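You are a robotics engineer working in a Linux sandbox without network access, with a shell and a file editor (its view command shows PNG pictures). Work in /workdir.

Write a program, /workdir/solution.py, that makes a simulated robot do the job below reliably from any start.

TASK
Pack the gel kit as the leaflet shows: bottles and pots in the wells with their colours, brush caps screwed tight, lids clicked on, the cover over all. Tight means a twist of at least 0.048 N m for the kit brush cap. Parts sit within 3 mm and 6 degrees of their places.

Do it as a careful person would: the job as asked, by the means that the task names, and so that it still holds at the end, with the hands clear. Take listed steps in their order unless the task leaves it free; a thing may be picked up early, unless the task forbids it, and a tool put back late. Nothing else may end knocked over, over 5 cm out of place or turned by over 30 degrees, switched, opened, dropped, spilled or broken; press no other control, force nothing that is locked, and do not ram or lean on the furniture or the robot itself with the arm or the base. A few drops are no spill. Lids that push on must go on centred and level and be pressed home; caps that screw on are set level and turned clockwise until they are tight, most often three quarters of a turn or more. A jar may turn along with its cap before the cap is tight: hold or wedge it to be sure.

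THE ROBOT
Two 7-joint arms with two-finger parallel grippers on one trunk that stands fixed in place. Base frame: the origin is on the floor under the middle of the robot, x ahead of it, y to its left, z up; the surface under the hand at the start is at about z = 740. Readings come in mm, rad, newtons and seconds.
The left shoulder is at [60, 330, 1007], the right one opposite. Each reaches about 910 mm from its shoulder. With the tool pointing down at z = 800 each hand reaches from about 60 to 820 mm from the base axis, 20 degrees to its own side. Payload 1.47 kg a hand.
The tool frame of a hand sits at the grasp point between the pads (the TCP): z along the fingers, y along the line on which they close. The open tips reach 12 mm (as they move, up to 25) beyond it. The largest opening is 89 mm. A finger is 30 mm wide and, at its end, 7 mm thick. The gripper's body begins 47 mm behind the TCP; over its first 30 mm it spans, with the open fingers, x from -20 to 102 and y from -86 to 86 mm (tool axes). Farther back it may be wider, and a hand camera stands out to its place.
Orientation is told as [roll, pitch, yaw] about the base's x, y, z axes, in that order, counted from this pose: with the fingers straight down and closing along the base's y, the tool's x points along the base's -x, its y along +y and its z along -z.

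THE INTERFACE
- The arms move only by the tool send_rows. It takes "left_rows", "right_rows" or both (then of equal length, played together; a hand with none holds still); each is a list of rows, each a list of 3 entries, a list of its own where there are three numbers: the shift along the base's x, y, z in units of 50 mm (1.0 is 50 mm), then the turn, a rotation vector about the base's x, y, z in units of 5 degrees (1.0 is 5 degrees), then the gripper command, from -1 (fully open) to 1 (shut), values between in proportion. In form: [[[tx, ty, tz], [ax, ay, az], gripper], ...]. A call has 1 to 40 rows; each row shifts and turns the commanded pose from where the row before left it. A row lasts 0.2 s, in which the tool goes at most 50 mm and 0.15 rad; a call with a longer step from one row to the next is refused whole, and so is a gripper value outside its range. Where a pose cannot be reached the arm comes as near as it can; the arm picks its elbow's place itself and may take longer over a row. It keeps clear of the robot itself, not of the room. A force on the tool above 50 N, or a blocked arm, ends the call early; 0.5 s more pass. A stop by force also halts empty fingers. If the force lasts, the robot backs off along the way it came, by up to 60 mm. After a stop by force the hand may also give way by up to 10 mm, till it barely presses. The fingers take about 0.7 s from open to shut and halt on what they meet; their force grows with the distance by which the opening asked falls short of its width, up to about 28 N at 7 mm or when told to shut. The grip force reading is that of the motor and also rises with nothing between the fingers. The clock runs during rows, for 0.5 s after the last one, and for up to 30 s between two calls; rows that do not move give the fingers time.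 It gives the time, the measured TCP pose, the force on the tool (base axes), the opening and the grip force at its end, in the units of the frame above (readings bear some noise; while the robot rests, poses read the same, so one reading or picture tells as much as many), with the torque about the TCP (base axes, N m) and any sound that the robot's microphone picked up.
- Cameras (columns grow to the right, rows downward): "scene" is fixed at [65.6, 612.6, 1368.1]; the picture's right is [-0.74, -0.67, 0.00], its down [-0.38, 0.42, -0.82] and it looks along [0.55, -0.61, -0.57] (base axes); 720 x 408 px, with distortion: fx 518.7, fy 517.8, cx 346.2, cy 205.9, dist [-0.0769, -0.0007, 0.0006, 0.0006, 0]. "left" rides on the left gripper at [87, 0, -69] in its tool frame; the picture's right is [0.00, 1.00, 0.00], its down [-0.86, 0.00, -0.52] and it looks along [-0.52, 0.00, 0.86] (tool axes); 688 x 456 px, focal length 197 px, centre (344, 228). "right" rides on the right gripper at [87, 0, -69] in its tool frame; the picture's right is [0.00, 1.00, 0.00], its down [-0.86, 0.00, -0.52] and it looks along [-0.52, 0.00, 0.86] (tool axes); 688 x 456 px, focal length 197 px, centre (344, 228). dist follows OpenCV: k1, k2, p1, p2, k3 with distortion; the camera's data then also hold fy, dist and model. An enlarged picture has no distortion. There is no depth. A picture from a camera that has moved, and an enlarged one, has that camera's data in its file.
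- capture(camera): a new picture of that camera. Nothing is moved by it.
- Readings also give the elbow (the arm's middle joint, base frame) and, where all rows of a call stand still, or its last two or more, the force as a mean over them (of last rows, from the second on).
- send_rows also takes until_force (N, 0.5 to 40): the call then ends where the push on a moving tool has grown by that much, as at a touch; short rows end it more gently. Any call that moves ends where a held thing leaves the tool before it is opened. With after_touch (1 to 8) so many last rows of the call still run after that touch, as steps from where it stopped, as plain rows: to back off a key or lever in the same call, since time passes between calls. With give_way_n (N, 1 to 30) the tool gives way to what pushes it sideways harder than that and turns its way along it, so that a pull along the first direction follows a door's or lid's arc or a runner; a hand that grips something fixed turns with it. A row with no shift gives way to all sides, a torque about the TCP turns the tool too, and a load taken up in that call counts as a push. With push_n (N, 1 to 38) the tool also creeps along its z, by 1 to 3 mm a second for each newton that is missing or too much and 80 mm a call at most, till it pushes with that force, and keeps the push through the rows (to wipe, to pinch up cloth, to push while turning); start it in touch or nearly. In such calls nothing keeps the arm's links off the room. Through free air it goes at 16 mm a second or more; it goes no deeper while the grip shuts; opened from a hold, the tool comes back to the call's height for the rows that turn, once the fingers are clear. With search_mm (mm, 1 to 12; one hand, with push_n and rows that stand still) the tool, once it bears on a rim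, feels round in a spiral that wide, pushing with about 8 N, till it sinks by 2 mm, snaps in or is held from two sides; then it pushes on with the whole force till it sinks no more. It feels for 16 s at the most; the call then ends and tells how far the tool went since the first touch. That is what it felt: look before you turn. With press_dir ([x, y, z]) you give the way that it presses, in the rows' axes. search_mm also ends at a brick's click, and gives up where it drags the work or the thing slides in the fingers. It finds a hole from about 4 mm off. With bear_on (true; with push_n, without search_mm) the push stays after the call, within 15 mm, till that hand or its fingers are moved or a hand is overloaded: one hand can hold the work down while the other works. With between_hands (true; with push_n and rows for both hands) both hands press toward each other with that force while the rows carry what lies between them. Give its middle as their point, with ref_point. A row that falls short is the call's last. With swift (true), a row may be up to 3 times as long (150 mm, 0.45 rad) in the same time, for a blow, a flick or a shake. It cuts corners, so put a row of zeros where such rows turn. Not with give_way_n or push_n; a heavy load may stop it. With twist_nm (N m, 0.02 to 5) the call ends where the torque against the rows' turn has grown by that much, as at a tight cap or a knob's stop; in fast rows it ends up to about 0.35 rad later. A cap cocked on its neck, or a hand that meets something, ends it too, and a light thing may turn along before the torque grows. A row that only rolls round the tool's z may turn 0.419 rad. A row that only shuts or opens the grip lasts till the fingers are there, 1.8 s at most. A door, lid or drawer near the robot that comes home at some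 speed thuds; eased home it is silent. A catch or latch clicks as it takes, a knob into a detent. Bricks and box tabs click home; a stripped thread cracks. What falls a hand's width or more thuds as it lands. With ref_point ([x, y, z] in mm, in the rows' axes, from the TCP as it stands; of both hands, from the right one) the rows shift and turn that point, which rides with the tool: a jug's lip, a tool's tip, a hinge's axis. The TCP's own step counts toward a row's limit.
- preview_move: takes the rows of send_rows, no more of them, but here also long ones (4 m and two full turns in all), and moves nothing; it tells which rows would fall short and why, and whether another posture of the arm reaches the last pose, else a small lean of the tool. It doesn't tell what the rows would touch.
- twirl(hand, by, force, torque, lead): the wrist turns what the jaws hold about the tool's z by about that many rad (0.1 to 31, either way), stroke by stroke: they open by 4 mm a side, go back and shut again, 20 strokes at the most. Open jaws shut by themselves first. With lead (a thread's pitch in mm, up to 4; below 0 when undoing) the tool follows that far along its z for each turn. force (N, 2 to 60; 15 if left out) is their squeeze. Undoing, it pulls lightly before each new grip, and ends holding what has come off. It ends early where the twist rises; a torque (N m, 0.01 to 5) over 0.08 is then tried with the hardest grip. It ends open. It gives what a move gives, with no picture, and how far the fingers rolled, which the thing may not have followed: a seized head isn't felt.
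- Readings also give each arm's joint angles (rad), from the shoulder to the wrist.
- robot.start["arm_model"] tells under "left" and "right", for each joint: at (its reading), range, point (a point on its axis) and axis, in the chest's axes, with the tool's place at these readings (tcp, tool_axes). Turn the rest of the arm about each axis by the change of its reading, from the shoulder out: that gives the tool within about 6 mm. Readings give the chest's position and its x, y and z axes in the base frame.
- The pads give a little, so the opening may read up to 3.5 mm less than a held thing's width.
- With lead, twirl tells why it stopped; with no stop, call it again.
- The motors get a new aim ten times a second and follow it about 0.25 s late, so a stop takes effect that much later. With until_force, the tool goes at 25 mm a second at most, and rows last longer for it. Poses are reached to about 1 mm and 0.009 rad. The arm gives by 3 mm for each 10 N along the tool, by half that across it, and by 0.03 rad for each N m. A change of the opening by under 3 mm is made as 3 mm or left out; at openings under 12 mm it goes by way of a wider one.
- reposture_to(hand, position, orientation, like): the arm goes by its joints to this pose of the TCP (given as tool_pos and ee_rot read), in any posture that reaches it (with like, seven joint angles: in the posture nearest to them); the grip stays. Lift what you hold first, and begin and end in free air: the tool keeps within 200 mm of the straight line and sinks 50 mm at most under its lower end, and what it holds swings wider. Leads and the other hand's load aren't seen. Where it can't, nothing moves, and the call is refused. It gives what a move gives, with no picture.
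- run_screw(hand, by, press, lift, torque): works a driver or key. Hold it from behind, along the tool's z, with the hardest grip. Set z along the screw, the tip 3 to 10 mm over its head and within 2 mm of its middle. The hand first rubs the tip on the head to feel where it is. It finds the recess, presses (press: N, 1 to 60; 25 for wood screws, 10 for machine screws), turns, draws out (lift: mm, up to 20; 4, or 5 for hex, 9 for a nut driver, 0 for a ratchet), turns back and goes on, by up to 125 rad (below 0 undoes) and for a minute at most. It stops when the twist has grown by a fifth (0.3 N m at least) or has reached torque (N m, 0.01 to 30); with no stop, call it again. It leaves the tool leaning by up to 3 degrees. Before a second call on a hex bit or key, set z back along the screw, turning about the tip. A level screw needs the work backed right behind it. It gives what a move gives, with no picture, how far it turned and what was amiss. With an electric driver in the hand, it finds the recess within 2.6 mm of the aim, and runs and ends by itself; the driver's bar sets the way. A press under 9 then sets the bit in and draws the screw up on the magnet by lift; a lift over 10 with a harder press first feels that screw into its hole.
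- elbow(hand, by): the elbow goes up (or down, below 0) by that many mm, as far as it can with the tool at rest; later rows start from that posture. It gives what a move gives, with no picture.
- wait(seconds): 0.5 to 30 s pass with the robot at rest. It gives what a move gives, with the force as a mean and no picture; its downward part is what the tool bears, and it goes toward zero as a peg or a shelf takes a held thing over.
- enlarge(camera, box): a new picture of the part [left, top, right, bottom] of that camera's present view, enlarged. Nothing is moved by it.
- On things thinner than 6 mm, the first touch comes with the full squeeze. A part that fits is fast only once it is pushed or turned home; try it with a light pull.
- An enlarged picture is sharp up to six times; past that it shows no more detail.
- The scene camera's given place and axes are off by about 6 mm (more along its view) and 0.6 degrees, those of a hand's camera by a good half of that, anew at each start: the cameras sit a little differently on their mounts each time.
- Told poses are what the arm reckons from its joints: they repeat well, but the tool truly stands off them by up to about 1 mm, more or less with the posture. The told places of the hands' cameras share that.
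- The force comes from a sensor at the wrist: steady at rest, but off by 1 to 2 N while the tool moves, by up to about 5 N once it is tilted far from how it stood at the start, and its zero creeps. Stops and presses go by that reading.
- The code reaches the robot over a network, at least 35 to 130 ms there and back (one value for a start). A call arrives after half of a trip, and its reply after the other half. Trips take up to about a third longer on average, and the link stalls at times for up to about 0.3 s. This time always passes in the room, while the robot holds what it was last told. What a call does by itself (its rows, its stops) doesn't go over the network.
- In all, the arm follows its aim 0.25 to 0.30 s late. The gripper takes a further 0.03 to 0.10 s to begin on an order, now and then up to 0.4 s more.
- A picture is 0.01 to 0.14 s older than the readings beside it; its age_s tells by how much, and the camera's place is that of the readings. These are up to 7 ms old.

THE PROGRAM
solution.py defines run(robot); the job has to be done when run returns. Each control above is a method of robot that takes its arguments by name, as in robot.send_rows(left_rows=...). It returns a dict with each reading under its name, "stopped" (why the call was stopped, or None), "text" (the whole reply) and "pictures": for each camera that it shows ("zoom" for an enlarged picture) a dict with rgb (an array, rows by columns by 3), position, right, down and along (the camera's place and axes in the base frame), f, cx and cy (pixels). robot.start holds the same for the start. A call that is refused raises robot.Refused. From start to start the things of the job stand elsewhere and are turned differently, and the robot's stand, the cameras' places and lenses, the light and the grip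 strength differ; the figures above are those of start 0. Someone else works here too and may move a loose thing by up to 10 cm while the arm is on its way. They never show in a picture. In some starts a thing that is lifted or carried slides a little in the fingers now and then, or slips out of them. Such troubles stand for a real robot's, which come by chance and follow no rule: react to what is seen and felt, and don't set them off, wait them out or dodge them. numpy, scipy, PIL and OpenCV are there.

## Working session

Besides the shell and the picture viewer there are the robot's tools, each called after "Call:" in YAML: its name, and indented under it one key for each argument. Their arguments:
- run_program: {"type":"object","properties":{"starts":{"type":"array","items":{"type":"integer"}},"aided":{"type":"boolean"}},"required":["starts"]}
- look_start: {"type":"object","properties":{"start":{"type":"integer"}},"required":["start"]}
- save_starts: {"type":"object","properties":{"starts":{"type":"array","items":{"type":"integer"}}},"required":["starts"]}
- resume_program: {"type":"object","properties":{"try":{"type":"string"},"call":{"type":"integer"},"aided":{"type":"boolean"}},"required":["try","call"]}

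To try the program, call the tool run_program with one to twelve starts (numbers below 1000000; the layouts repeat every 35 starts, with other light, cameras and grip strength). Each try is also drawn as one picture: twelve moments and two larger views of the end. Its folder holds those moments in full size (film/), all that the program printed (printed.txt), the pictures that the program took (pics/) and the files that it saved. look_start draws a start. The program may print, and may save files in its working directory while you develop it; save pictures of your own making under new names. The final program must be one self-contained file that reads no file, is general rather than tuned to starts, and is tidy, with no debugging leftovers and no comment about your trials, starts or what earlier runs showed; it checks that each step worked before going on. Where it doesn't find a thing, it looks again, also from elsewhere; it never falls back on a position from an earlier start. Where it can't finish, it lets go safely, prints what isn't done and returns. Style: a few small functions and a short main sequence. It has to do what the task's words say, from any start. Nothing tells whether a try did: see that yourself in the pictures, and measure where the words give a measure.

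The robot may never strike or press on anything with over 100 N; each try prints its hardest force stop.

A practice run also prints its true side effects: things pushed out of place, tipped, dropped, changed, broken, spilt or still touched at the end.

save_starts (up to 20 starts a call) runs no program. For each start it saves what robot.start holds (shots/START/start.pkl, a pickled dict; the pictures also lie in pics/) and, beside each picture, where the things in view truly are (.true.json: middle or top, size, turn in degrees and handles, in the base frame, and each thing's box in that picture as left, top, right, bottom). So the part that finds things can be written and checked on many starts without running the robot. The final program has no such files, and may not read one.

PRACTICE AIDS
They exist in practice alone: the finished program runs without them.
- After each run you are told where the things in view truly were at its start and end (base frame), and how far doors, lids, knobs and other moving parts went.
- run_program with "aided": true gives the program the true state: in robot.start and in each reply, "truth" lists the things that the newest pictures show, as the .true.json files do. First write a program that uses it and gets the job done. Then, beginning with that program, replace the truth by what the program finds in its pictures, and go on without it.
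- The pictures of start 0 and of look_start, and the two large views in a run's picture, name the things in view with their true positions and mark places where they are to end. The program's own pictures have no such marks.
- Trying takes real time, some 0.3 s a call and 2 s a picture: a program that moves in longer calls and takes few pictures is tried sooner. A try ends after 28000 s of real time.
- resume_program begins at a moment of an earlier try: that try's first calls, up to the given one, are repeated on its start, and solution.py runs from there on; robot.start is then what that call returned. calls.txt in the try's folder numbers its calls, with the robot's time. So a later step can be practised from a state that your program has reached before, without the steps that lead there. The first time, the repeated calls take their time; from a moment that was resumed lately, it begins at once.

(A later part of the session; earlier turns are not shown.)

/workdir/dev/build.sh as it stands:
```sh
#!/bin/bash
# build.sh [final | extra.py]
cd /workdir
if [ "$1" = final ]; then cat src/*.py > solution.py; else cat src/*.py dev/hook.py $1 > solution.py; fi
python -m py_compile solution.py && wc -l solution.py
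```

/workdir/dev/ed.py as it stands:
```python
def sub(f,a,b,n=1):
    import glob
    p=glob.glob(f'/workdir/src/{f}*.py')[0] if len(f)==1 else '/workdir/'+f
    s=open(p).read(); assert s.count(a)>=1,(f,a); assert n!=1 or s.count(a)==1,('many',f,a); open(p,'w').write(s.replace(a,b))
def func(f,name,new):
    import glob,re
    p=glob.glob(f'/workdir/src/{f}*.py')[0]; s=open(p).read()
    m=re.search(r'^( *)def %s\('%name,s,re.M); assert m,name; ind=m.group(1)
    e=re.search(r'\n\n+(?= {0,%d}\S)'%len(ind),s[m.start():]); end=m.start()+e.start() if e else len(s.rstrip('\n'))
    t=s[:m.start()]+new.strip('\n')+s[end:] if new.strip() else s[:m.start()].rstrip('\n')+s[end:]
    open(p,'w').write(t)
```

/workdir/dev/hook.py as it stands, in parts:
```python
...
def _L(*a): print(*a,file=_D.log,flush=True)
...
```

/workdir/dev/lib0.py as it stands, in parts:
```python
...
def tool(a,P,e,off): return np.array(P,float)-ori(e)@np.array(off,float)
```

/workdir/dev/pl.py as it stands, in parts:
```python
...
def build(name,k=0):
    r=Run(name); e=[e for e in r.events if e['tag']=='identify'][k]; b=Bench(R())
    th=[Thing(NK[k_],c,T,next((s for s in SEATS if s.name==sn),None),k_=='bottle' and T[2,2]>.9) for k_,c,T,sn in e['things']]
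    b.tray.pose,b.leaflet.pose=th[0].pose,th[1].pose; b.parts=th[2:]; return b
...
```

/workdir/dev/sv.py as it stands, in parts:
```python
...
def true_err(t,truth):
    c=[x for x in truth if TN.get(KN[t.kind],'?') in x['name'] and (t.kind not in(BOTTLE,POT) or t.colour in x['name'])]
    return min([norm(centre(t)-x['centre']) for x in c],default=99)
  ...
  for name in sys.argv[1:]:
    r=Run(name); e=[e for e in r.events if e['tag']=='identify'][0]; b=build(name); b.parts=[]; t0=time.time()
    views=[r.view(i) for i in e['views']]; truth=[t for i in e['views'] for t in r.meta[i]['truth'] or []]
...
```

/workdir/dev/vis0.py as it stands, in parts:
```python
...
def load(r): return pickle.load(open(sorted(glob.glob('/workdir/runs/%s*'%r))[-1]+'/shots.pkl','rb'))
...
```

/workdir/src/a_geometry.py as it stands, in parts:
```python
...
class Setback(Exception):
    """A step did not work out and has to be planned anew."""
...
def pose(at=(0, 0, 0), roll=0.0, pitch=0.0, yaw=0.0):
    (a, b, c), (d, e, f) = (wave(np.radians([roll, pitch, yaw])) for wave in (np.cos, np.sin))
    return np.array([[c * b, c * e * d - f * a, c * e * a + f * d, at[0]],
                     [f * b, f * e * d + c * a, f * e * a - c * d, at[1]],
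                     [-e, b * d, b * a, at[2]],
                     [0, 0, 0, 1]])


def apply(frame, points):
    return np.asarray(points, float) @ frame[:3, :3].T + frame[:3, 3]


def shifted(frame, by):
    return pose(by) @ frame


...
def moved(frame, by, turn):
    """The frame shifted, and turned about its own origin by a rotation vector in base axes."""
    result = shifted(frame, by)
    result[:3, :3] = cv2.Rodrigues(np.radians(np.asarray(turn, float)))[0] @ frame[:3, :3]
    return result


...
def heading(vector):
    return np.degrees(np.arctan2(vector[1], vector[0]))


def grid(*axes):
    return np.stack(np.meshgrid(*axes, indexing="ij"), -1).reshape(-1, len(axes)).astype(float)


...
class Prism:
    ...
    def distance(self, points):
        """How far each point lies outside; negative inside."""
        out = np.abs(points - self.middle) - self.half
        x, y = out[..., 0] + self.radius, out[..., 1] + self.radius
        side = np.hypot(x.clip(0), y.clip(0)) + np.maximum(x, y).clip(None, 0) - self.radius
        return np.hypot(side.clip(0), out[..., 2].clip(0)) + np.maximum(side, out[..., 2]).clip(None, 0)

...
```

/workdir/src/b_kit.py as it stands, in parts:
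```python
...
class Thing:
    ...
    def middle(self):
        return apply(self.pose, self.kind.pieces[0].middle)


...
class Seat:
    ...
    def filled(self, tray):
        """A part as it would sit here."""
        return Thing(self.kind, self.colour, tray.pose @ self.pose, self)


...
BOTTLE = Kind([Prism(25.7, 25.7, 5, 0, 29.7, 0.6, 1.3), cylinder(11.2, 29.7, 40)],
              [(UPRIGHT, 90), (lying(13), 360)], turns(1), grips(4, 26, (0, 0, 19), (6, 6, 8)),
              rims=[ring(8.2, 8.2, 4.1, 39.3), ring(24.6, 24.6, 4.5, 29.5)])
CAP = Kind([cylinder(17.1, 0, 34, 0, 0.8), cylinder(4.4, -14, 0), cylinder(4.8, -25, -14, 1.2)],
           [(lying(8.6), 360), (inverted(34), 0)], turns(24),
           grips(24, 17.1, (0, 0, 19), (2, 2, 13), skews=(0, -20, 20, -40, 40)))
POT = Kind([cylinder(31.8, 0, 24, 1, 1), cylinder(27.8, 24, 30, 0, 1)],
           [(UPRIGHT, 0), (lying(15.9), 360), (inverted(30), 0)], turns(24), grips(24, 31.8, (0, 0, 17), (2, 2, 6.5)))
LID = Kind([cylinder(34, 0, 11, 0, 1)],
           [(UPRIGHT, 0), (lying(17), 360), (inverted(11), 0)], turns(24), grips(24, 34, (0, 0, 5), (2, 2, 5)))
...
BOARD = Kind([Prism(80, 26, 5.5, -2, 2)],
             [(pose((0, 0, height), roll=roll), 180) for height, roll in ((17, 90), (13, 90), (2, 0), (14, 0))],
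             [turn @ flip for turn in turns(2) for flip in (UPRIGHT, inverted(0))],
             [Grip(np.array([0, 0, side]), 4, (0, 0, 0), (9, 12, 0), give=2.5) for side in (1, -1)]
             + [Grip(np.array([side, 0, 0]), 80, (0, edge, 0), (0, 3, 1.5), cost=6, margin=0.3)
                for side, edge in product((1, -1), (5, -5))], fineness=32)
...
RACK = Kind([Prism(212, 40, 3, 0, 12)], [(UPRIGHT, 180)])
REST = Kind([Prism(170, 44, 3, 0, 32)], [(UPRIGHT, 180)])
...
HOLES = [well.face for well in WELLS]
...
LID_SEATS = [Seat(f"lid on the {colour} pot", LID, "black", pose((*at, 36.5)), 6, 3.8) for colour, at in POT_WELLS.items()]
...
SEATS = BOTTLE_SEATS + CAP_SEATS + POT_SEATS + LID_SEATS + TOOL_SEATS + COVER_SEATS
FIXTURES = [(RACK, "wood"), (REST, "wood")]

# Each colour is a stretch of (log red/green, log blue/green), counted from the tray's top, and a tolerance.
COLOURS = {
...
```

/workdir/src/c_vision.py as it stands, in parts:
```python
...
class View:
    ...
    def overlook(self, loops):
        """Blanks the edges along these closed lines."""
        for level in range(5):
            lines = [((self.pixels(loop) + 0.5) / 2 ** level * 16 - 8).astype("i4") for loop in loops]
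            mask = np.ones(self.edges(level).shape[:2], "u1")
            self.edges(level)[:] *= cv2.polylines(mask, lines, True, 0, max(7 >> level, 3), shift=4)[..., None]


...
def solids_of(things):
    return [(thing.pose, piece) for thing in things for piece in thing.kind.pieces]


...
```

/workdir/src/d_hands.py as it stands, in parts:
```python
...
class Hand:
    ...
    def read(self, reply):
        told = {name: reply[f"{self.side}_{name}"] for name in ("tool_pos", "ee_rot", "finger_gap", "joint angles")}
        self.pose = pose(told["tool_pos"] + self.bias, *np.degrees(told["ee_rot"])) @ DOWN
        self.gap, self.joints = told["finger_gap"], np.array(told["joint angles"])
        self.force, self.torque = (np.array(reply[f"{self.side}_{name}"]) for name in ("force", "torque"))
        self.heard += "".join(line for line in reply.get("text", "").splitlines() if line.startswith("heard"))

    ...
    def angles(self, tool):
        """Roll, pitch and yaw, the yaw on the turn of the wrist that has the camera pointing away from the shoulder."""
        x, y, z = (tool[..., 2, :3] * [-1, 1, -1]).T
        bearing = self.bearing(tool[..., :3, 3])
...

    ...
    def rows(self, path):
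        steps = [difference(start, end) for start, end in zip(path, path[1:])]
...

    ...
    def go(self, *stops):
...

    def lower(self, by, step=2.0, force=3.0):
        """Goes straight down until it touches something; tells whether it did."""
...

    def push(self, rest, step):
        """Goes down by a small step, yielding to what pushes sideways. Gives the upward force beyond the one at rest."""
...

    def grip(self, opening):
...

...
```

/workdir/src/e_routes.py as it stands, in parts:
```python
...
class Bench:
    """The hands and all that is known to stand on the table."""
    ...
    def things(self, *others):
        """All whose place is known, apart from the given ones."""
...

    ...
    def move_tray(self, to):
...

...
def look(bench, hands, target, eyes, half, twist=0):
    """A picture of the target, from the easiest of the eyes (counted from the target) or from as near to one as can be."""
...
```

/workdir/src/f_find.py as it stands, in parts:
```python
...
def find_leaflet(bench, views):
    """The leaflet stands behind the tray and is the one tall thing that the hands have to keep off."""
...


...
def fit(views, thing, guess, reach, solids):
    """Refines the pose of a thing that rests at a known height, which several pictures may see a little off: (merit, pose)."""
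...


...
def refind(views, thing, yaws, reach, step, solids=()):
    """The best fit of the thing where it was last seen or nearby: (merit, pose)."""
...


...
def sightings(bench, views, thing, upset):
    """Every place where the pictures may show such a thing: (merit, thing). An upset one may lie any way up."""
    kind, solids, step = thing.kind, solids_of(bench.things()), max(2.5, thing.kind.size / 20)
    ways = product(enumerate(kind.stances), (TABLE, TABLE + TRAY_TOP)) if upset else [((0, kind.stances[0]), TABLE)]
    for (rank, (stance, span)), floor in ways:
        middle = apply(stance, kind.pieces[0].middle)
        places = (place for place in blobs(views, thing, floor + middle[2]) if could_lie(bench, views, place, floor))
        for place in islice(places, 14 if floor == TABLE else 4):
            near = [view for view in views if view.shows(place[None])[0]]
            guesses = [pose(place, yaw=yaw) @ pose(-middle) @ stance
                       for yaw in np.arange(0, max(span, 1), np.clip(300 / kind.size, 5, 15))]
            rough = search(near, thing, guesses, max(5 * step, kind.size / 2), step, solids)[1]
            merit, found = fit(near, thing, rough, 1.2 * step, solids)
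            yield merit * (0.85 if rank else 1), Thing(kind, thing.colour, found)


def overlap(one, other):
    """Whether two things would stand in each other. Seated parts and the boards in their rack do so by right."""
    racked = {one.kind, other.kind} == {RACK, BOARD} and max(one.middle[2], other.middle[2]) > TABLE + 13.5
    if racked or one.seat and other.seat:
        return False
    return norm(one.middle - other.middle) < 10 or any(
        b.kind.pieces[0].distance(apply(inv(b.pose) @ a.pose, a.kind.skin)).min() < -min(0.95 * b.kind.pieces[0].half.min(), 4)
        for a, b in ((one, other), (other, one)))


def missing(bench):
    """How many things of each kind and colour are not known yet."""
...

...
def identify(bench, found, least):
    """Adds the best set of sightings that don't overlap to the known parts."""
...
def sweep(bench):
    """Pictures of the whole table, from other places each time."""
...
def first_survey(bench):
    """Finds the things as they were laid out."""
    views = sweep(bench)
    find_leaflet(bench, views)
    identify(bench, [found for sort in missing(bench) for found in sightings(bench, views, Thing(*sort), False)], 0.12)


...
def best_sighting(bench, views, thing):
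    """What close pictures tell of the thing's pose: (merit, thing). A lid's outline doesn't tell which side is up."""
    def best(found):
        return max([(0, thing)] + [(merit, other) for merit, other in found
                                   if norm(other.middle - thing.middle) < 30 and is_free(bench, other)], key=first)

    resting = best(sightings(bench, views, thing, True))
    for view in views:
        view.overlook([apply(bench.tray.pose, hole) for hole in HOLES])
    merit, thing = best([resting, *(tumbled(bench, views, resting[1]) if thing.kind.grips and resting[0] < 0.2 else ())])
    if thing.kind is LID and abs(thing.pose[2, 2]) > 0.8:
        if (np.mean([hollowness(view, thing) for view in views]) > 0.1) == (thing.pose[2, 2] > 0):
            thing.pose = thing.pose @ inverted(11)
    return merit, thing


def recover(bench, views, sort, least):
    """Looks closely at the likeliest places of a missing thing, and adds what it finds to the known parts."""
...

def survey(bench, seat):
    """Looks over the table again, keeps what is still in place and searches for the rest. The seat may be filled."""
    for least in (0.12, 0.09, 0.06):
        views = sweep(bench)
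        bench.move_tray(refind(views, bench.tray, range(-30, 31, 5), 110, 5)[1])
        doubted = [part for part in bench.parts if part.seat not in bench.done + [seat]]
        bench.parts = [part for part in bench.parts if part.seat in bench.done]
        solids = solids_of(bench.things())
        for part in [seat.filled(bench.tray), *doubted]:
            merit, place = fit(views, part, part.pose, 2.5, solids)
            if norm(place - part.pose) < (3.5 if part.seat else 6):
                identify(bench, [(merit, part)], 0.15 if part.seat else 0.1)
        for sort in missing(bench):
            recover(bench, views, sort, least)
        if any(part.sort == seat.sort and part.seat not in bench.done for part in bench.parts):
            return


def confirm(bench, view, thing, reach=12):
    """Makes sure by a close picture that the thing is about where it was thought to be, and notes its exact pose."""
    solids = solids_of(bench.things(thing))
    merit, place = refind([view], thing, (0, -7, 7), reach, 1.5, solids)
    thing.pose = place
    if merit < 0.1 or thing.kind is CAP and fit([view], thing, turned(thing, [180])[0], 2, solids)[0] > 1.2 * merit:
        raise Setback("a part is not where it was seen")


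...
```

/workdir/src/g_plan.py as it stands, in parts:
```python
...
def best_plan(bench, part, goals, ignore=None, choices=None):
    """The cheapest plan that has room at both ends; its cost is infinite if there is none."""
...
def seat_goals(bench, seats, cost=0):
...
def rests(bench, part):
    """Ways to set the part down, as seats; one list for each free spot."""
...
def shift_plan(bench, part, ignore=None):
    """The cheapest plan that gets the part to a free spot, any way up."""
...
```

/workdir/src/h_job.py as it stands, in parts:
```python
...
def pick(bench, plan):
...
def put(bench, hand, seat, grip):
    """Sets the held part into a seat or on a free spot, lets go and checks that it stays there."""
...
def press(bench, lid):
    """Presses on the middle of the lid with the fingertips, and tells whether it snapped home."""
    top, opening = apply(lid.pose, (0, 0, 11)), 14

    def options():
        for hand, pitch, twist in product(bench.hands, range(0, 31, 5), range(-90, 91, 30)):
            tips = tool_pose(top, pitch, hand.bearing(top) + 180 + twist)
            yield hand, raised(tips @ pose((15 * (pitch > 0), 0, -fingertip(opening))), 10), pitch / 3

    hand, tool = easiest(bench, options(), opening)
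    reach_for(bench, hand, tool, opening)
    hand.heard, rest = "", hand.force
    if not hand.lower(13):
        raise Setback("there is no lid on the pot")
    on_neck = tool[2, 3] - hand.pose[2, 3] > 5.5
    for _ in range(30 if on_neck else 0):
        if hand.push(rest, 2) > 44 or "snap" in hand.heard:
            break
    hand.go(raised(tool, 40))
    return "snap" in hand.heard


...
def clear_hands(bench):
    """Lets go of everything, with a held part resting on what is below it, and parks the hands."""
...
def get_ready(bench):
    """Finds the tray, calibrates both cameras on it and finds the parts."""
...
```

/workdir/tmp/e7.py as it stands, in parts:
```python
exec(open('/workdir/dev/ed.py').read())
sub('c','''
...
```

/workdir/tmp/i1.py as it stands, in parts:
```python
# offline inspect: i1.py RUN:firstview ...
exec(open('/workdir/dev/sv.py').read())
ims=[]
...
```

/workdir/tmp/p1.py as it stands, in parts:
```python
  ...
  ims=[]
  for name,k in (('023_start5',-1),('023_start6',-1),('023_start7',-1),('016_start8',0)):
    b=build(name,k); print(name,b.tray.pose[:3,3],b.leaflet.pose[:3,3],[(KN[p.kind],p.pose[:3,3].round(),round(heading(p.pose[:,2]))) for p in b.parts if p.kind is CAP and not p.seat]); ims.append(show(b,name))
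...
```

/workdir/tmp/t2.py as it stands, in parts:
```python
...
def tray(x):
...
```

```bash
cd /workdir; cat > tmp/e8.py <<'E'
exec(open('/workdir/dev/ed.py').read())
sub('f','''            yield merit * (0.85 if rank else 1), Thing(kind, thing.colour, found)
''','''            yield merit * (0.85 if rank else 1), Thing(kind, thing.colour, found)
    for seat in SEATS if upset else ():
        if seat.kind is kind and seat not in bench.done:
            merit, found = fit(views, thing, bench.tray.pose @ seat.pose, 2, solids)
            yield merit, Thing(kind, thing.colour, found)
''')
sub('f',"An upset one may lie any way up.","An upset one may lie any way up, or in a seat.")
func('f','overlap','''
def overlap(one, other):
    """Whether two things would stand in each other. One that sits on its mate does so by right."""
    if {one.kind, other.kind} in MATES and abs(one.middle[2] - other.middle[2]) > 7.5:
        return False
    return norm(one.middle - other.middle) < 0.6 * min(one.kind.size, other.kind.size) or any(
        b.kind.pieces[0].distance(apply(inv(b.pose) @ a.pose, a.kind.skin)).min() < -min(0.95 * b.kind.pieces[0].half.min(), 4)
        for a, b in ((one, other), (other, one)))
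''')
sub('b','FIXTURES = [(RACK, "wood"), (REST, "wood")]\n','FIXTURES = [(RACK, "wood"), (REST, "wood")]\nMATES = [{RACK, BOARD}, {BOTTLE, CAP}, {POT, LID}]\n')
func('f','inspect','''
def overlook_wells(bench, views):
    """The rims of the wells look much like the parts that belong there."""
    for view in views:
        view.overlook([apply(bench.tray.pose, hole) for hole in HOLES])


def inspect(bench, thing):
    """Looks closely from both long sides at a thing that may lie any way up: (merit, thing)."""
    length = thing.pose[:3, thing.kind.pieces[0].half.argmax()]
    frame = pose(yaw=heading(length) if len(thing.kind.twins) < 8 or thing.kind is CAP else 0)
    views = [look(bench, bench.hands, thing.middle, apply(frame, grid((-70, 0, 70), [side], [200])), thing.kind.size + 35)
             for side in (95, -95)]
    overlook_wells(bench, views)
    return best_sighting(bench, views, thing)
''')
sub('f','''    for view in views:
        view.overlook([apply(bench.tray.pose, hole) for hole in HOLES])
    merit''','''    merit''')
func('f','survey','''
def survey(bench, seat):
    """Looks over the table again, keeps what is still in place and searches for the rest, above all the seat's part."""
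    for least in (0.12, 0.09, 0.06):
        views = sweep(bench)
        bench.move_tray(refind(views, bench.tray, range(-30, 31, 5), 110, 5)[1])
        overlook_wells(bench, views)
        doubted = [part for part in bench.parts if part.seat not in bench.done]
        bench.parts = [part for part in bench.parts if part.seat in bench.done]
        solids = solids_of(bench.things())
        for part in doubted:
            merit, place = fit(views, part, part.pose, 2.5, solids)
            if norm(place - part.pose) < 6:
                identify(bench, [(merit, part)], 0.1)
        for sort in missing(bench):
            recover(bench, views, sort, least)
        if any(part.sort == seat.sort and part.seat not in bench.done for part in bench.parts):
            return
''')
sub('f','''    merit, place = refind([view], thing, (0, -7, 7), reach, 1.5, solids)
''','''    round_upright = len(thing.kind.twins) > 8 and abs(thing.pose[2, 2]) > 0.99
    merit, place = refind([view], thing, [0] if round_upright else (0, -7, 7), reach, 1.5, solids)
''')
sub('f','''    views = sweep(bench)
    find_leaflet(bench, views)
''','''    views = sweep(bench)
    find_leaflet(bench, views)
    overlook_wells(bench, views)
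''')
sub('h','''    if not hand.lower(13):
        raise Setback("there is no lid on the pot")
    on_neck = tool[2, 3] - hand.pose[2, 3] > 5.5
''','''    on_neck = hand.lower(13) and tool[2, 3] - hand.pose[2, 3] > 5.5
''')
E
python tmp/e8.py; cat > tmp/s2.py <<'E'
# seat merits in the sweeps of later surveys
exec(open('/workdir/dev/sv.py').read())
for name,k in (('024_start9',1),('024_start9',4),('024_start2',3),('024_start2',-2),('024_start12',-1),('024_start8',-1),('023_start4',9),('023_start5',-1)):
    r=Run(name); e=[e for e in r.events if e['tag']=='identify'][k]; b=build(name,k); views=[r.view(i) for i in e['views']]; overlook_wells(b,views)
    truth=[t for i in e['views'] for t in r.meta[i]['truth'] or []]; out=[]
    for s in SEATS[:-1]:
        t=s.filled(b.tray); here=true_err(t,truth)<4 or (s.kind is LID and s.name in e['done'] and 'start9' not in name)
        sol=solids_of([b.tray]+[p for p in b.parts if p.seat and SEATS.index(p.seat)<SEATS.index(s) and 'start9' not in name])
        out.append(('*' if here else '')+'%.0f'%(100*fit(views,t,t.pose,2,sol)[0]))
    print(name,k,'bottles',*out[:4],'| caps',*out[4:8],'| pots',*out[8:11],'| lids',*out[11:14],'| tools',*out[14:],flush=True)
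E
python tmp/s2.py
```

```text
024_start9 1 bottles 1 1 1 3 | caps 2 2 0 0 | pots 2 2 1 | lids 1 0 0 | tools 0 0 1
024_start9 4 bottles 2 2 2 2 | caps 1 0 0 1 | pots 2 3 3 | lids 1 8 1 | tools 0 0 0
024_start2 3 bottles 1 1 1 1 | caps 1 0 0 2 | pots 2 *15 1 | lids 1 2 0 | tools 0 0 0
024_start2 -2 bottles 1 1 1 1 | caps 1 0 1 3 | pots 1 *4 *1 | lids 1 *22 *23 | tools *1 0 0
024_start12 -1 bottles 1 2 1 1 | caps 2 1 1 1 | pots 3 *2 *2 | lids 1 *18 *13 | tools *4 *5 0
024_start8 -1 bottles 1 2 1 2 | caps 2 1 0 1 | pots 2 *2 *1 | lids 0 *25 *27 | tools *5 *5 0
023_start4 9 bottles *4 *3 *3 *6 | caps 36 38 40 41 | pots *15 3 1 | lids 2 5 0 | tools 0 0 0
023_start5 -1 bottles *3 *2 *12 *14 | caps 22 20 1 1 | pots 1 1 1 | lids 1 0 0 | tools 0 0 0
```

```bash
cd /workdir; cat > tmp/x20.py <<'E'
_VAR=['A']; _ins=insert
def insert(hand,seat):
    v=_VAR[0]
    if v=='A' or seat.depth: return _ins(hand,seat)
    rest=hand.force
    if v in 'CD':
        ax=np.cross(hand.load.pose[:3,2],[0,0,1])*(2.5 if v=='C' else -2.5); c=pose((hand.pose@hand.hold)[:3,3]); hand.go(c@moved(pose(),(0,0,0),ax)@inv(c)@hand.pose)
    hand.lower(17,step=1.2,force=2); hand.push(rest,-0.8)
def _main(robot):
    bench=Bench(robot); get_ready(bench); res=[]
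    lid=min((p for p in bench.parts if p.kind is LID),key=lambda p:norm(p.middle-[550,-250,740]))
    def move(want):
        goals=seat_goals(bench,[r for r in chain(*rests(bench,lid)) if abs(r.pose[2,2]-want)<0.1]); plan=best_plan(bench,lid,goals)
        try:
            pick(bench,plan); put(bench,plan.hand,plan.seat,plan.grip); return plan,True
        except Setback as e:
            _L('FAILED',e); clear_hands(bench); bench.parts.remove(lid); lid.pose=plan.goal
            m,t=inspect(bench,lid)
            if m<0.2:
                survey(bench,LID_SEATS[0]); bench.parts=[p for p in bench.parts]; t=min((p for p in bench.parts if p.kind is LID),key=lambda p:norm(p.middle-lid.middle)); bench.parts.remove(t)
            lid.pose=t.pose; bench.parts.append(lid); return plan,False
    for i in range(16):
        if abs(lid.pose[2,2])<0.5: _VAR[0]='B'; move(-1)
        _VAR[0]='ABCD'[i%4]; z=lid.pose[2,2]; plan,ok=move(0)
        res.append('%s%+.0f p%.0f %s'%(_VAR[0],z,plan.hand.angles(plan.goal@inv(plan.hold))[1],'stood' if ok else 'fell%+.0f'%lid.pose[2,2])); _L('RESULT',res[-1])
    print(res)
E
dev/build.sh tmp/x20.py
```

```text
1720 solution.py
```

Call:
run_program:
  starts: [2,13]
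  aided: true

```text
start 2: the program ran to its end; ended at 791 s after 535 calls; force stops 0; side effects: none; picture: runs/025_start2/film.png
truly, at the start (base frame, mm): red kit bottle middle [546.0, 138.0, 760.0], turned -75.0 degrees; pink kit bottle middle [479.0, 186.0, 760.0], turned 53.0 degrees; purple kit bottle middle [427.0, 169.0, 760.0], turned -131.0 degrees; teal kit bottle middle [522.0, 40.0, 760.0], turned 120.0 degrees; gold glitter pot middle [735.0, -45.0, 755.0], turned 96.0 degrees; silver glitter pot middle [542.0, -326.0, 755.0], turned -156.0 degrees; blue glitter pot middle [528.0, -225.0, 755.0], turned -125.0 degrees; buffing block middle [673.0, -199.0, 768.0], turned -7.0 degrees; mini emery board middle [434.0, 11.0, 757.0], turned -88.0 degrees; mini emery board middle [438.0, -93.0, 757.0], turned -88.0 degrees; clear kit cover middle [671.0, 297.0, 786.0], turned 87.0 degrees; kit brush cap middle [490.0, -280.0, 749.0], turned -95.0 degrees; kit brush cap middle [536.0, -81.0, 749.0], turned -137.0 degrees; kit brush cap middle [533.0, -154.0, 749.0], turned 179.0 degrees; kit brush cap middle [431.0, -215.0, 749.0], turned -175.0 degrees; pot lid middle [776.0, -193.0, 745.0], turned 43.0 degrees
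truly, at the end (base frame, mm): red kit bottle middle [546.0, 138.0, 760.0], turned -75.0 degrees; pink kit bottle middle [479.0, 186.0, 760.0], turned 53.0 degrees; purple kit bottle middle [427.0, 169.0, 760.0], turned -131.0 degrees; teal kit bottle middle [522.0, 40.0, 760.0], turned 120.0 degrees; gold glitter pot middle [735.0, -45.0, 755.0], turned 96.0 degrees; silver glitter pot middle [542.0, -326.0, 755.0], turned -156.0 degrees; blue glitter pot middle [528.0, -225.0, 755.0], turned -125.0 degrees; buffing block middle [673.0, -199.0, 768.0], turned -7.0 degrees; mini emery board middle [434.0, 11.0, 757.0], turned -88.0 degrees; mini emery board middle [438.0, -93.0, 757.0], turned -88.0 degrees; clear kit cover middle [671.0, 297.0, 786.0], turned 87.0 degrees; kit brush cap middle [490.0, -280.0, 749.0], turned -95.0 degrees; kit brush cap middle [536.0, -81.0, 749.0], turned -137.0 degrees; kit brush cap middle [533.0, -154.0, 749.0], turned 179.0 degrees; kit brush cap middle [431.0, -215.0, 749.0], turned -175.0 degrees; pot lid middle [776.0, -193.0, 745.0], turned 43.0 degrees
['A+1 p-30 fell-1', 'B-1 p-30 fell-1', 'C-1 p-30 fell-1', 'D-1 p-30 fell-1', 'A-1 p-30 fell+1', 'B+1 p-30 fell-1', 'C-1 p-30 fell-1', 'D-1 p-30 fell-1', 'A-1 p-30 fell-1', 'B-1 p-30 fell-1', 'C-1 p-30 fell-1', 'D-1 p-30 fell-1', 'A-1 p-30 fell-1', 'B-1 p-30 fell-1', 'C-1 p-30 fell-1', 'D-1 p-30 fell-1']
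clock 791 wall 770 cpu 72 calls 535

start 13: the program ran to its end; ended at 89 s after 67 calls; force stops 0; side effects: none; picture: runs/025_start13/film.png
truly, at the start (base frame, mm): red kit bottle middle [603.0, 274.0, 760.0], turned 72.0 degrees; pink kit bottle middle [595.0, 220.0, 760.0], turned -137.0 degrees; purple kit bottle middle [625.0, -162.0, 760.0], turned 97.0 degrees; teal kit bottle middle [584.0, 418.0, 760.0], turned 124.0 degrees; gold glitter pot middle [566.0, -242.0, 755.0], turned -171.0 degrees; silver glitter pot middle [630.0, -373.0, 755.0], turned 61.0 degrees; blue glitter pot middle [790.0, 54.0, 755.0], turned -148.0 degrees; buffing block middle [440.0, -213.0, 768.0], turned -98.0 degrees; mini emery board middle [459.0, 123.0, 757.0], turned -82.0 degrees; mini emery board middle [473.0, 20.0, 757.0], turned -82.0 degrees; clear kit cover middle [734.0, 233.0, 786.0], turned 82.0 degrees; kit brush cap middle [839.0, -318.0, 749.0], turned -40.0 degrees; kit brush cap middle [678.0, -166.0, 749.0], turned -103.0 degrees; kit brush cap middle [754.0, -55.0, 749.0], turned 87.0 degrees; kit brush cap middle [486.0, -89.0, 749.0], turned 144.0 degrees; pot lid middle [571.0, -433.0, 745.0], turned 177.0 degrees
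truly, at the end (base frame, mm): red kit bottle middle [603.0, 274.0, 760.0], turned 72.0 degrees; pink kit bottle middle [595.0, 220.0, 760.0], turned -137.0 degrees; purple kit bottle middle [625.0, -162.0, 760.0], turned 97.0 degrees; teal kit bottle middle [584.0, 418.0, 760.0], turned 124.0 degrees; gold glitter pot middle [566.0, -242.0, 755.0], turned -171.0 degrees; silver glitter pot middle [630.0, -373.0, 755.0], turned 61.0 degrees; blue glitter pot middle [790.0, 54.0, 755.0], turned -148.0 degrees; buffing block middle [440.0, -213.0, 768.0], turned -98.0 degrees; mini emery board middle [459.0, 123.0, 757.0], turned -82.0 degrees; mini emery board middle [473.0, 20.0, 757.0], turned -82.0 degrees; clear kit cover middle [734.0, 233.0, 786.0], turned 82.0 degrees; kit brush cap middle [839.0, -318.0, 749.0], turned -40.0 degrees; kit brush cap middle [678.0, -166.0, 749.0], turned -103.0 degrees; kit brush cap middle [754.0, -55.0, 749.0], turned 87.0 degrees; kit brush cap middle [486.0, -89.0, 749.0], turned 144.0 degrees; pot lid middle [571.0, -433.0, 745.0], turned 177.0 degrees
).get('_main',_run)(_Robot(robot))
         ~~~~~~~~~~~~~~~~~~~~~~~~~~~^^^^^^^^^^^^^^^
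  File "solution.py", line 1718, in _main
    _VAR[0]='ABCD'[i%4]; z=lid.pose[2,2]; plan,ok=move(0)
                                                  ~~~~^^^
  File "solution.py", line 1709, in move
    pick(bench,plan); put(bench,plan.hand,plan.seat,plan.grip); return plan,True
    ~~~~^^^^^^^^^^^^
  File "solution.py", line 1623, in g
    try: r=f(*a,**k)
           ~^^^^^^^^
  File "solution.py", line 1288, in pick
    hand, part, lift = plan.hand, plan.part, hover(plan.part.kind)
                                                   ^^^^^^^^^^^^^^
AttributeError: 'NoneType' object has no attribute 'kind'

clock 89 wall 89 cpu 19 calls 67
```

```bash
cd /workdir; cat > tmp/x21.py <<'E'
_VAR=[None]; _ins=insert
def insert(hand,seat):
    v=_VAR[0]
    if v is None: return _ins(hand,seat)
    _ins(hand,seat); hand.push(hand.force,-1.5)
    way=-hand.load.pose[:3,2]*[1,1,0]; start=hand.pose; hand.load=None
    lead,steps=v; path=[shifted(start,way*d) for d in np.cumsum([0,*steps])]
    closed=hand.rows(path); hand.opening=46; rows=hand.rows(path); key=f'{hand.side}_rows'; rows[key][:lead]=closed[key][:lead]
    hand.read(hand.robot.send_rows(**rows)); raise Setback('tipped')
def _main(robot):
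    bench=Bench(robot); get_ready(bench); res=[]
    def move(part,test):
        goals=seat_goals(bench,[r for r in chain(*rests(bench,part)) if test(r.pose)]); plan=best_plan(bench,part,goals)
        if not plan.hand: plan=shift_plan(bench,part); _VAR[0]=None
        try:
            pick(bench,plan); put(bench,plan.hand,plan.seat,plan.grip); return plan,True
        except Setback as e:
            _L('FAILED',e); clear_hands(bench); bench.parts.remove(part); part.pose=shifted(plan.goal,-plan.goal[:3,2]*[1,1,0]*(25 if _VAR[0] else 0))
            m,t=inspect(bench,part)
            if m<0.2:
                survey(bench,[s for s in SEATS if s.sort==part.sort][0]); t=min((p for p in bench.parts if p.kind is part.kind),key=lambda p:norm(p.middle-part.middle)); bench.parts.remove(t)
            part.pose=t.pose; bench.parts.append(part); return plan,False
    lid=min((p for p in bench.parts if p.kind is LID),key=lambda p:norm(p.middle-[550,-250,740]))
    V=[(0,[25,10]),(0,[45,10]),(1,[25,25]),(1,[15,40]),(0,[35,35])]
    for i in range(15):
        if lid.pose[2,2]>0.5: _VAR[0]=None; move(lid,lambda T:abs(T[2,2])<0.1)
        _VAR[0]=V[i%5]; z=lid.pose[2,2]; plan,ok=move(lid,lambda T:abs(T[2,2])<0.1)
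        res.append('%s p%.0f %+.0f>%+.0f d%.0f'%(i%5,plan.hand.angles(plan.goal@inv(plan.hold))[1],z,lid.pose[2,2],norm((lid.middle-plan.goal[:3,3])[:2]))); _L('RESULT',res[-1])
    print(res); res=[]; _VAR[0]=None
    board=[p for p in bench.parts if p.kind is BOARD][0]
    for i in range(9):
        flat=abs(board.pose[2,2])>0.9; plan,ok=move(board,(lambda T:abs(T[2,2])<0.1) if flat or i==0 else (lambda T:abs(T[2,2])>0.9))
        res.append('%s w%.0f %s'%('flat' if flat else 'edge',plan.grip.width,ok))
    print(res)
E
dev/build.sh tmp/x21.py
```

```text
1728 solution.py
```

Call:
run_program:
  starts: [2,14]
  aided: true

```text
start 2: the program ran to its end; ended at 3007 s after 1739 calls; force stops 0; side effects: none; picture: runs/026_start2/film.png
truly, at the start (base frame, mm): red kit bottle middle [546.0, 138.0, 760.0], turned -75.0 degrees; pink kit bottle middle [479.0, 186.0, 760.0], turned 53.0 degrees; purple kit bottle middle [427.0, 169.0, 760.0], turned -131.0 degrees; teal kit bottle middle [522.0, 40.0, 760.0], turned 120.0 degrees; gold glitter pot middle [735.0, -45.0, 755.0], turned 96.0 degrees; silver glitter pot middle [542.0, -326.0, 755.0], turned -156.0 degrees; blue glitter pot middle [528.0, -225.0, 755.0], turned -125.0 degrees; buffing block middle [673.0, -199.0, 768.0], turned -7.0 degrees; mini emery board middle [434.0, 11.0, 757.0], turned -88.0 degrees; mini emery board middle [438.0, -93.0, 757.0], turned -88.0 degrees; clear kit cover middle [671.0, 297.0, 786.0], turned 87.0 degrees; kit brush cap middle [490.0, -280.0, 749.0], turned -95.0 degrees; kit brush cap middle [536.0, -81.0, 749.0], turned -137.0 degrees; kit brush cap middle [533.0, -154.0, 749.0], turned 179.0 degrees; kit brush cap middle [431.0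, -215.0, 749.0], turned -175.0 degrees; pot lid middle [776.0, -193.0, 745.0], turned 43.0 degrees
truly, at the end (base frame, mm): red kit bottle middle [546.0, 138.0, 760.0], turned -75.0 degrees; pink kit bottle middle [479.0, 186.0, 760.0], turned 53.0 degrees; purple kit bottle middle [427.0, 169.0, 760.0], turned -131.0 degrees; teal kit bottle middle [522.0, 40.0, 760.0], turned 120.0 degrees; gold glitter pot middle [735.0, -45.0, 755.0], turned 96.0 degrees; silver glitter pot middle [611.0, -319.0, 755.0], turned -169.0 degrees; blue glitter pot middle [528.0, -225.0, 755.0], turned -125.0 degrees; buffing block middle [673.0, -199.0, 768.0], turned -7.0 degrees; mini emery board middle [438.0, 7.0, 757.0], turned -88.0 degrees; mini emery board middle [442.0, -98.0, 757.0], turned -88.0 degrees; clear kit cover middle [671.0, 297.0, 786.0], turned 87.0 degrees; kit brush cap middle [490.0, -280.0, 749.0], turned -95.0 degrees; kit brush cap middle [536.0, -81.0, 749.0], turned -137.0 degrees; kit brush cap middle [533.0, -154.0, 749.0], turned 179.0 degrees; kit brush cap middle [431.0, -215.0, 749.0], turned -175.0 degrees; pot lid middle [776.0, -193.0, 745.0], turned 43.0 degrees
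['0 p-30 -1>-1 d29', '1 p-30 -1>-1 d26', '2 p-30 -1>-1 d12', '3 p-30 -1>-1 d13', '4 p-30 -1>+1 d162', '0 p-30 -1>-1 d29', '1 p-30 -1>-1 d26', '2 p-30 -1>+1 d32', '3 p-30 -1>-1 d11', '4 p-30 -1>-1 d28', '0 p-30 -1>-1 d28', '1 p-30 -1>-1 d28', '2 p-30 -1>-1 d10', '3 p-31 -1>-1 d16', '4 p-30 -1>-1 d27']
['edge w80 False', 'edge w80 False', 'edge w80 False', 'edge w80 False', 'edge w80 False', 'edge w80 False', 'edge w80 False', 'edge w80 False', 'edge w80 False']
clock 3007 wall 3380 cpu 1257 calls 1739

start 14: the program ran to its end; ended at 2772 s after 1613 calls; force stops 0; side effects: none; picture: runs/026_start14/film.png
truly, at the start (base frame, mm): red kit bottle middle [523.0, 394.0, 760.0], turned -8.0 degrees; pink kit bottle middle [390.0, 359.0, 760.0], turned -61.0 degrees; purple kit bottle middle [511.0, 219.0, 760.0], turned 159.0 degrees; teal kit bottle middle [366.0, 249.0, 760.0], turned -73.0 degrees; gold glitter pot middle [513.0, -245.0, 755.0], turned -154.0 degrees; silver glitter pot middle [719.0, 13.0, 755.0], turned -173.0 degrees; blue glitter pot middle [570.0, -149.0, 755.0], turned -39.0 degrees; buffing block middle [504.0, -92.0, 768.0], turned 143.0 degrees; mini emery board middle [440.0, 139.0, 757.0], turned -95.0 degrees; mini emery board middle [430.0, 35.0, 757.0], turned -95.0 degrees; clear kit cover middle [633.0, 320.0, 786.0], turned -85.0 degrees; kit brush cap middle [718.0, -102.0, 749.0], turned 174.0 degrees; kit brush cap middle [706.0, 111.0, 749.0], turned 136.0 degrees; kit brush cap middle [443.0, -193.0, 749.0], turned 107.0 degrees; kit brush cap middle [411.0, -395.0, 749.0], turned 148.0 degrees; pot lid middle [512.0, -378.0, 745.0], turned -58.0 degrees
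truly, at the end (base frame, mm): red kit bottle middle [523.0, 394.0, 760.0], turned -8.0 degrees; pink kit bottle middle [390.0, 359.0, 760.0], turned -61.0 degrees; purple kit bottle middle [511.0, 219.0, 760.0], turned 159.0 degrees; teal kit bottle middle [366.0, 249.0, 760.0], turned -73.0 degrees; gold glitter pot middle [513.0, -245.0, 755.0], turned -154.0 degrees; silver glitter pot middle [719.0, 13.0, 755.0], turned -173.0 degrees; blue glitter pot middle [570.0, -149.0, 755.0], turned -39.0 degrees; buffing block middle [504.0, -92.0, 768.0], turned 143.0 degrees; mini emery board middle [445.0, 130.0, 757.0], turned -95.0 degrees; mini emery board middle [434.0, 27.0, 757.0], turned -95.0 degrees; clear kit cover middle [633.0, 320.0, 786.0], turned -85.0 degrees; kit brush cap middle [718.0, -102.0, 749.0], turned 174.0 degrees; kit brush cap middle [706.0, 111.0, 749.0], turned 136.0 degrees; kit brush cap middle [443.0, -193.0, 749.0], turned 107.0 degrees; kit brush cap middle [411.0, -395.0, 749.0], turned 148.0 degrees; pot lid middle [504.0, -350.0, 745.0], turned 104.0 degrees
['0 p-30 -1>-1 d24', '1 p-30 -1>-1 d29', '2 p-30 -1>+1 d27', '3 p-29 -1>+1 d35', '4 p-30 -1>-1 d28', '0 p-30 -1>-1 d4', '1 p-30 -1>-1 d27', '2 p-30 -1>-1 d10', '3 p-30 -1>+1 d36', '4 p-30 -1>-1 d30', '0 p-30 -1>-1 d28', '1 p-30 -1>-1 d28', '2 p-30 -1>+1 d33', '3 p0 -0>-1 d24', '4 p-30 -1>-1 d26']
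['edge w80 False', 'edge w80 False', 'edge w80 False', 'edge w80 False', 'edge w80 False', 'edge w80 False', 'edge w80 False', 'edge w80 False', 'edge w80 False']
clock 2772 wall 3116 cpu 1122 calls 1613
```

```bash
cd /workdir; wc -l src/*.py; ls runs | tail -20; grep -n "FAILED\|RESULT\|!!" runs/026_*/log.txt | head -60
```

```text
  136 src/a_geometry.py
  159 src/b_kit.py
  235 src/c_vision.py
  167 src/d_hands.py
  116 src/e_routes.py
  261 src/f_find.py
  200 src/g_plan.py
  308 src/h_job.py
 1582 total
017_start1
018_start0
018_start1
019_start7
020_start7
021_start7
022_start11
022_start3
023_start4
023_start5
023_start6
023_start7
024_start12
024_start2
024_start8
024_start9
025_start13
025_start2
026_start14
026_start2
runs/026_start14/log.txt:102:!! confirm: a part is not where it was seen
runs/026_start14/log.txt:103:!! put: a part is not where it was seen
runs/026_start14/log.txt:104:FAILED a part is not where it was seen
runs/026_start14/log.txt:153:!! put: tipped
runs/026_start14/log.txt:154:FAILED tipped
runs/026_start14/log.txt:233:RESULT 0 p-30 -1>-1 d24
runs/026_start14/log.txt:259:!! put: tipped
runs/026_start14/log.txt:260:FAILED tipped
runs/026_start14/log.txt:339:RESULT 1 p-30 -1>-1 d29
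runs/026_start14/log.txt:365:!! put: tipped
runs/026_start14/log.txt:366:FAILED tipped
runs/026_start14/log.txt:375:RESULT 2 p-30 -1>+1 d27
runs/026_start14/log.txt:403:!! confirm: a part is not where it was seen
runs/026_start14/log.txt:404:!! put: a part is not where it was seen
runs/026_start14/log.txt:405:FAILED a part is not where it was seen
runs/026_start14/log.txt:454:!! put: tipped
runs/026_start14/log.txt:455:FAILED tipped
runs/026_start14/log.txt:464:RESULT 3 p-29 -1>+1 d35
runs/026_start14/log.txt:492:!! confirm: a part is not where it was seen
runs/026_start14/log.txt:493:!! put: a part is not where it was seen
runs/026_start14/log.txt:494:FAILED a part is not where it was seen
runs/026_start14/log.txt:598:!! put: tipped
runs/026_start14/log.txt:599:FAILED tipped
runs/026_start14/log.txt:678:RESULT 4 p-30 -1>-1 d28
runs/026_start14/log.txt:703:!! put: tipped
runs/026_start14/log.txt:704:FAILED tipped
runs/026_start14/log.txt:713:RESULT 0 p-30 -1>-1 d4
runs/026_start14/log.txt:739:!! put: tipped
runs/026_start14/log.txt:740:FAILED tipped
runs/026_start14/log.txt:819:RESULT 1 p-30 -1>-1 d27
runs/026_start14/log.txt:844:!! put: tipped
runs/026_start14/log.txt:845:FAILED tipped
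runs/026_start14/log.txt:854:RESULT 2 p-30 -1>-1 d10
runs/026_start14/log.txt:880:!! put: tipped
runs/026_start14/log.txt:881:FAILED tipped
runs/026_start14/log.txt:890:RESULT 3 p-30 -1>+1 d36
runs/026_start14/log.txt:918:!! confirm: a part is not where it was seen
runs/026_start14/log.txt:919:!! put: a part is not where it was seen
runs/026_start14/log.txt:920:FAILED a part is not where it was seen
runs/026_start14/log.txt:953:!! put: tipped
runs/026_start14/log.txt:954:FAILED tipped
runs/026_start14/log.txt:1033:RESULT 4 p-30 -1>-1 d30
runs/026_start14/log.txt:1058:!! put: tipped
runs/026_start14/log.txt:1059:FAILED tipped
runs/026_start14/log.txt:1138:RESULT 0 p-30 -1>-1 d28
runs/026_start14/log.txt:1164:!! put: tipped
runs/026_start14/log.txt:1165:FAILED tipped
runs/026_start14/log.txt:1244:RESULT 1 p-30 -1>-1 d28
runs/026_start14/log.txt:1270:!! put: tipped
runs/026_start14/log.txt:1271:FAILED tipped
runs/026_start14/log.txt:1280:RESULT 2 p-30 -1>+1 d33
runs/026_start14/log.txt:1333:!! put: tipped
runs/026_start14/log.txt:1334:FAILED tipped
runs/026_start14/log.txt:1413:RESULT 3 p0 -0>-1 d24
runs/026_start14/log.txt:1438:!! put: tipped
runs/026_start14/log.txt:1439:FAILED tipped
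runs/026_start14/log.txt:1518:RESULT 4 p-30 -1>-1 d26
runs/026_start14/log.txt:1530:!! pick: the fingers did not close on the part
runs/026_start14/log.txt:1531:FAILED the fingers did not close on the part
runs/026_start14/log.txt:1620:!! pick: the fingers did not close on the part
```

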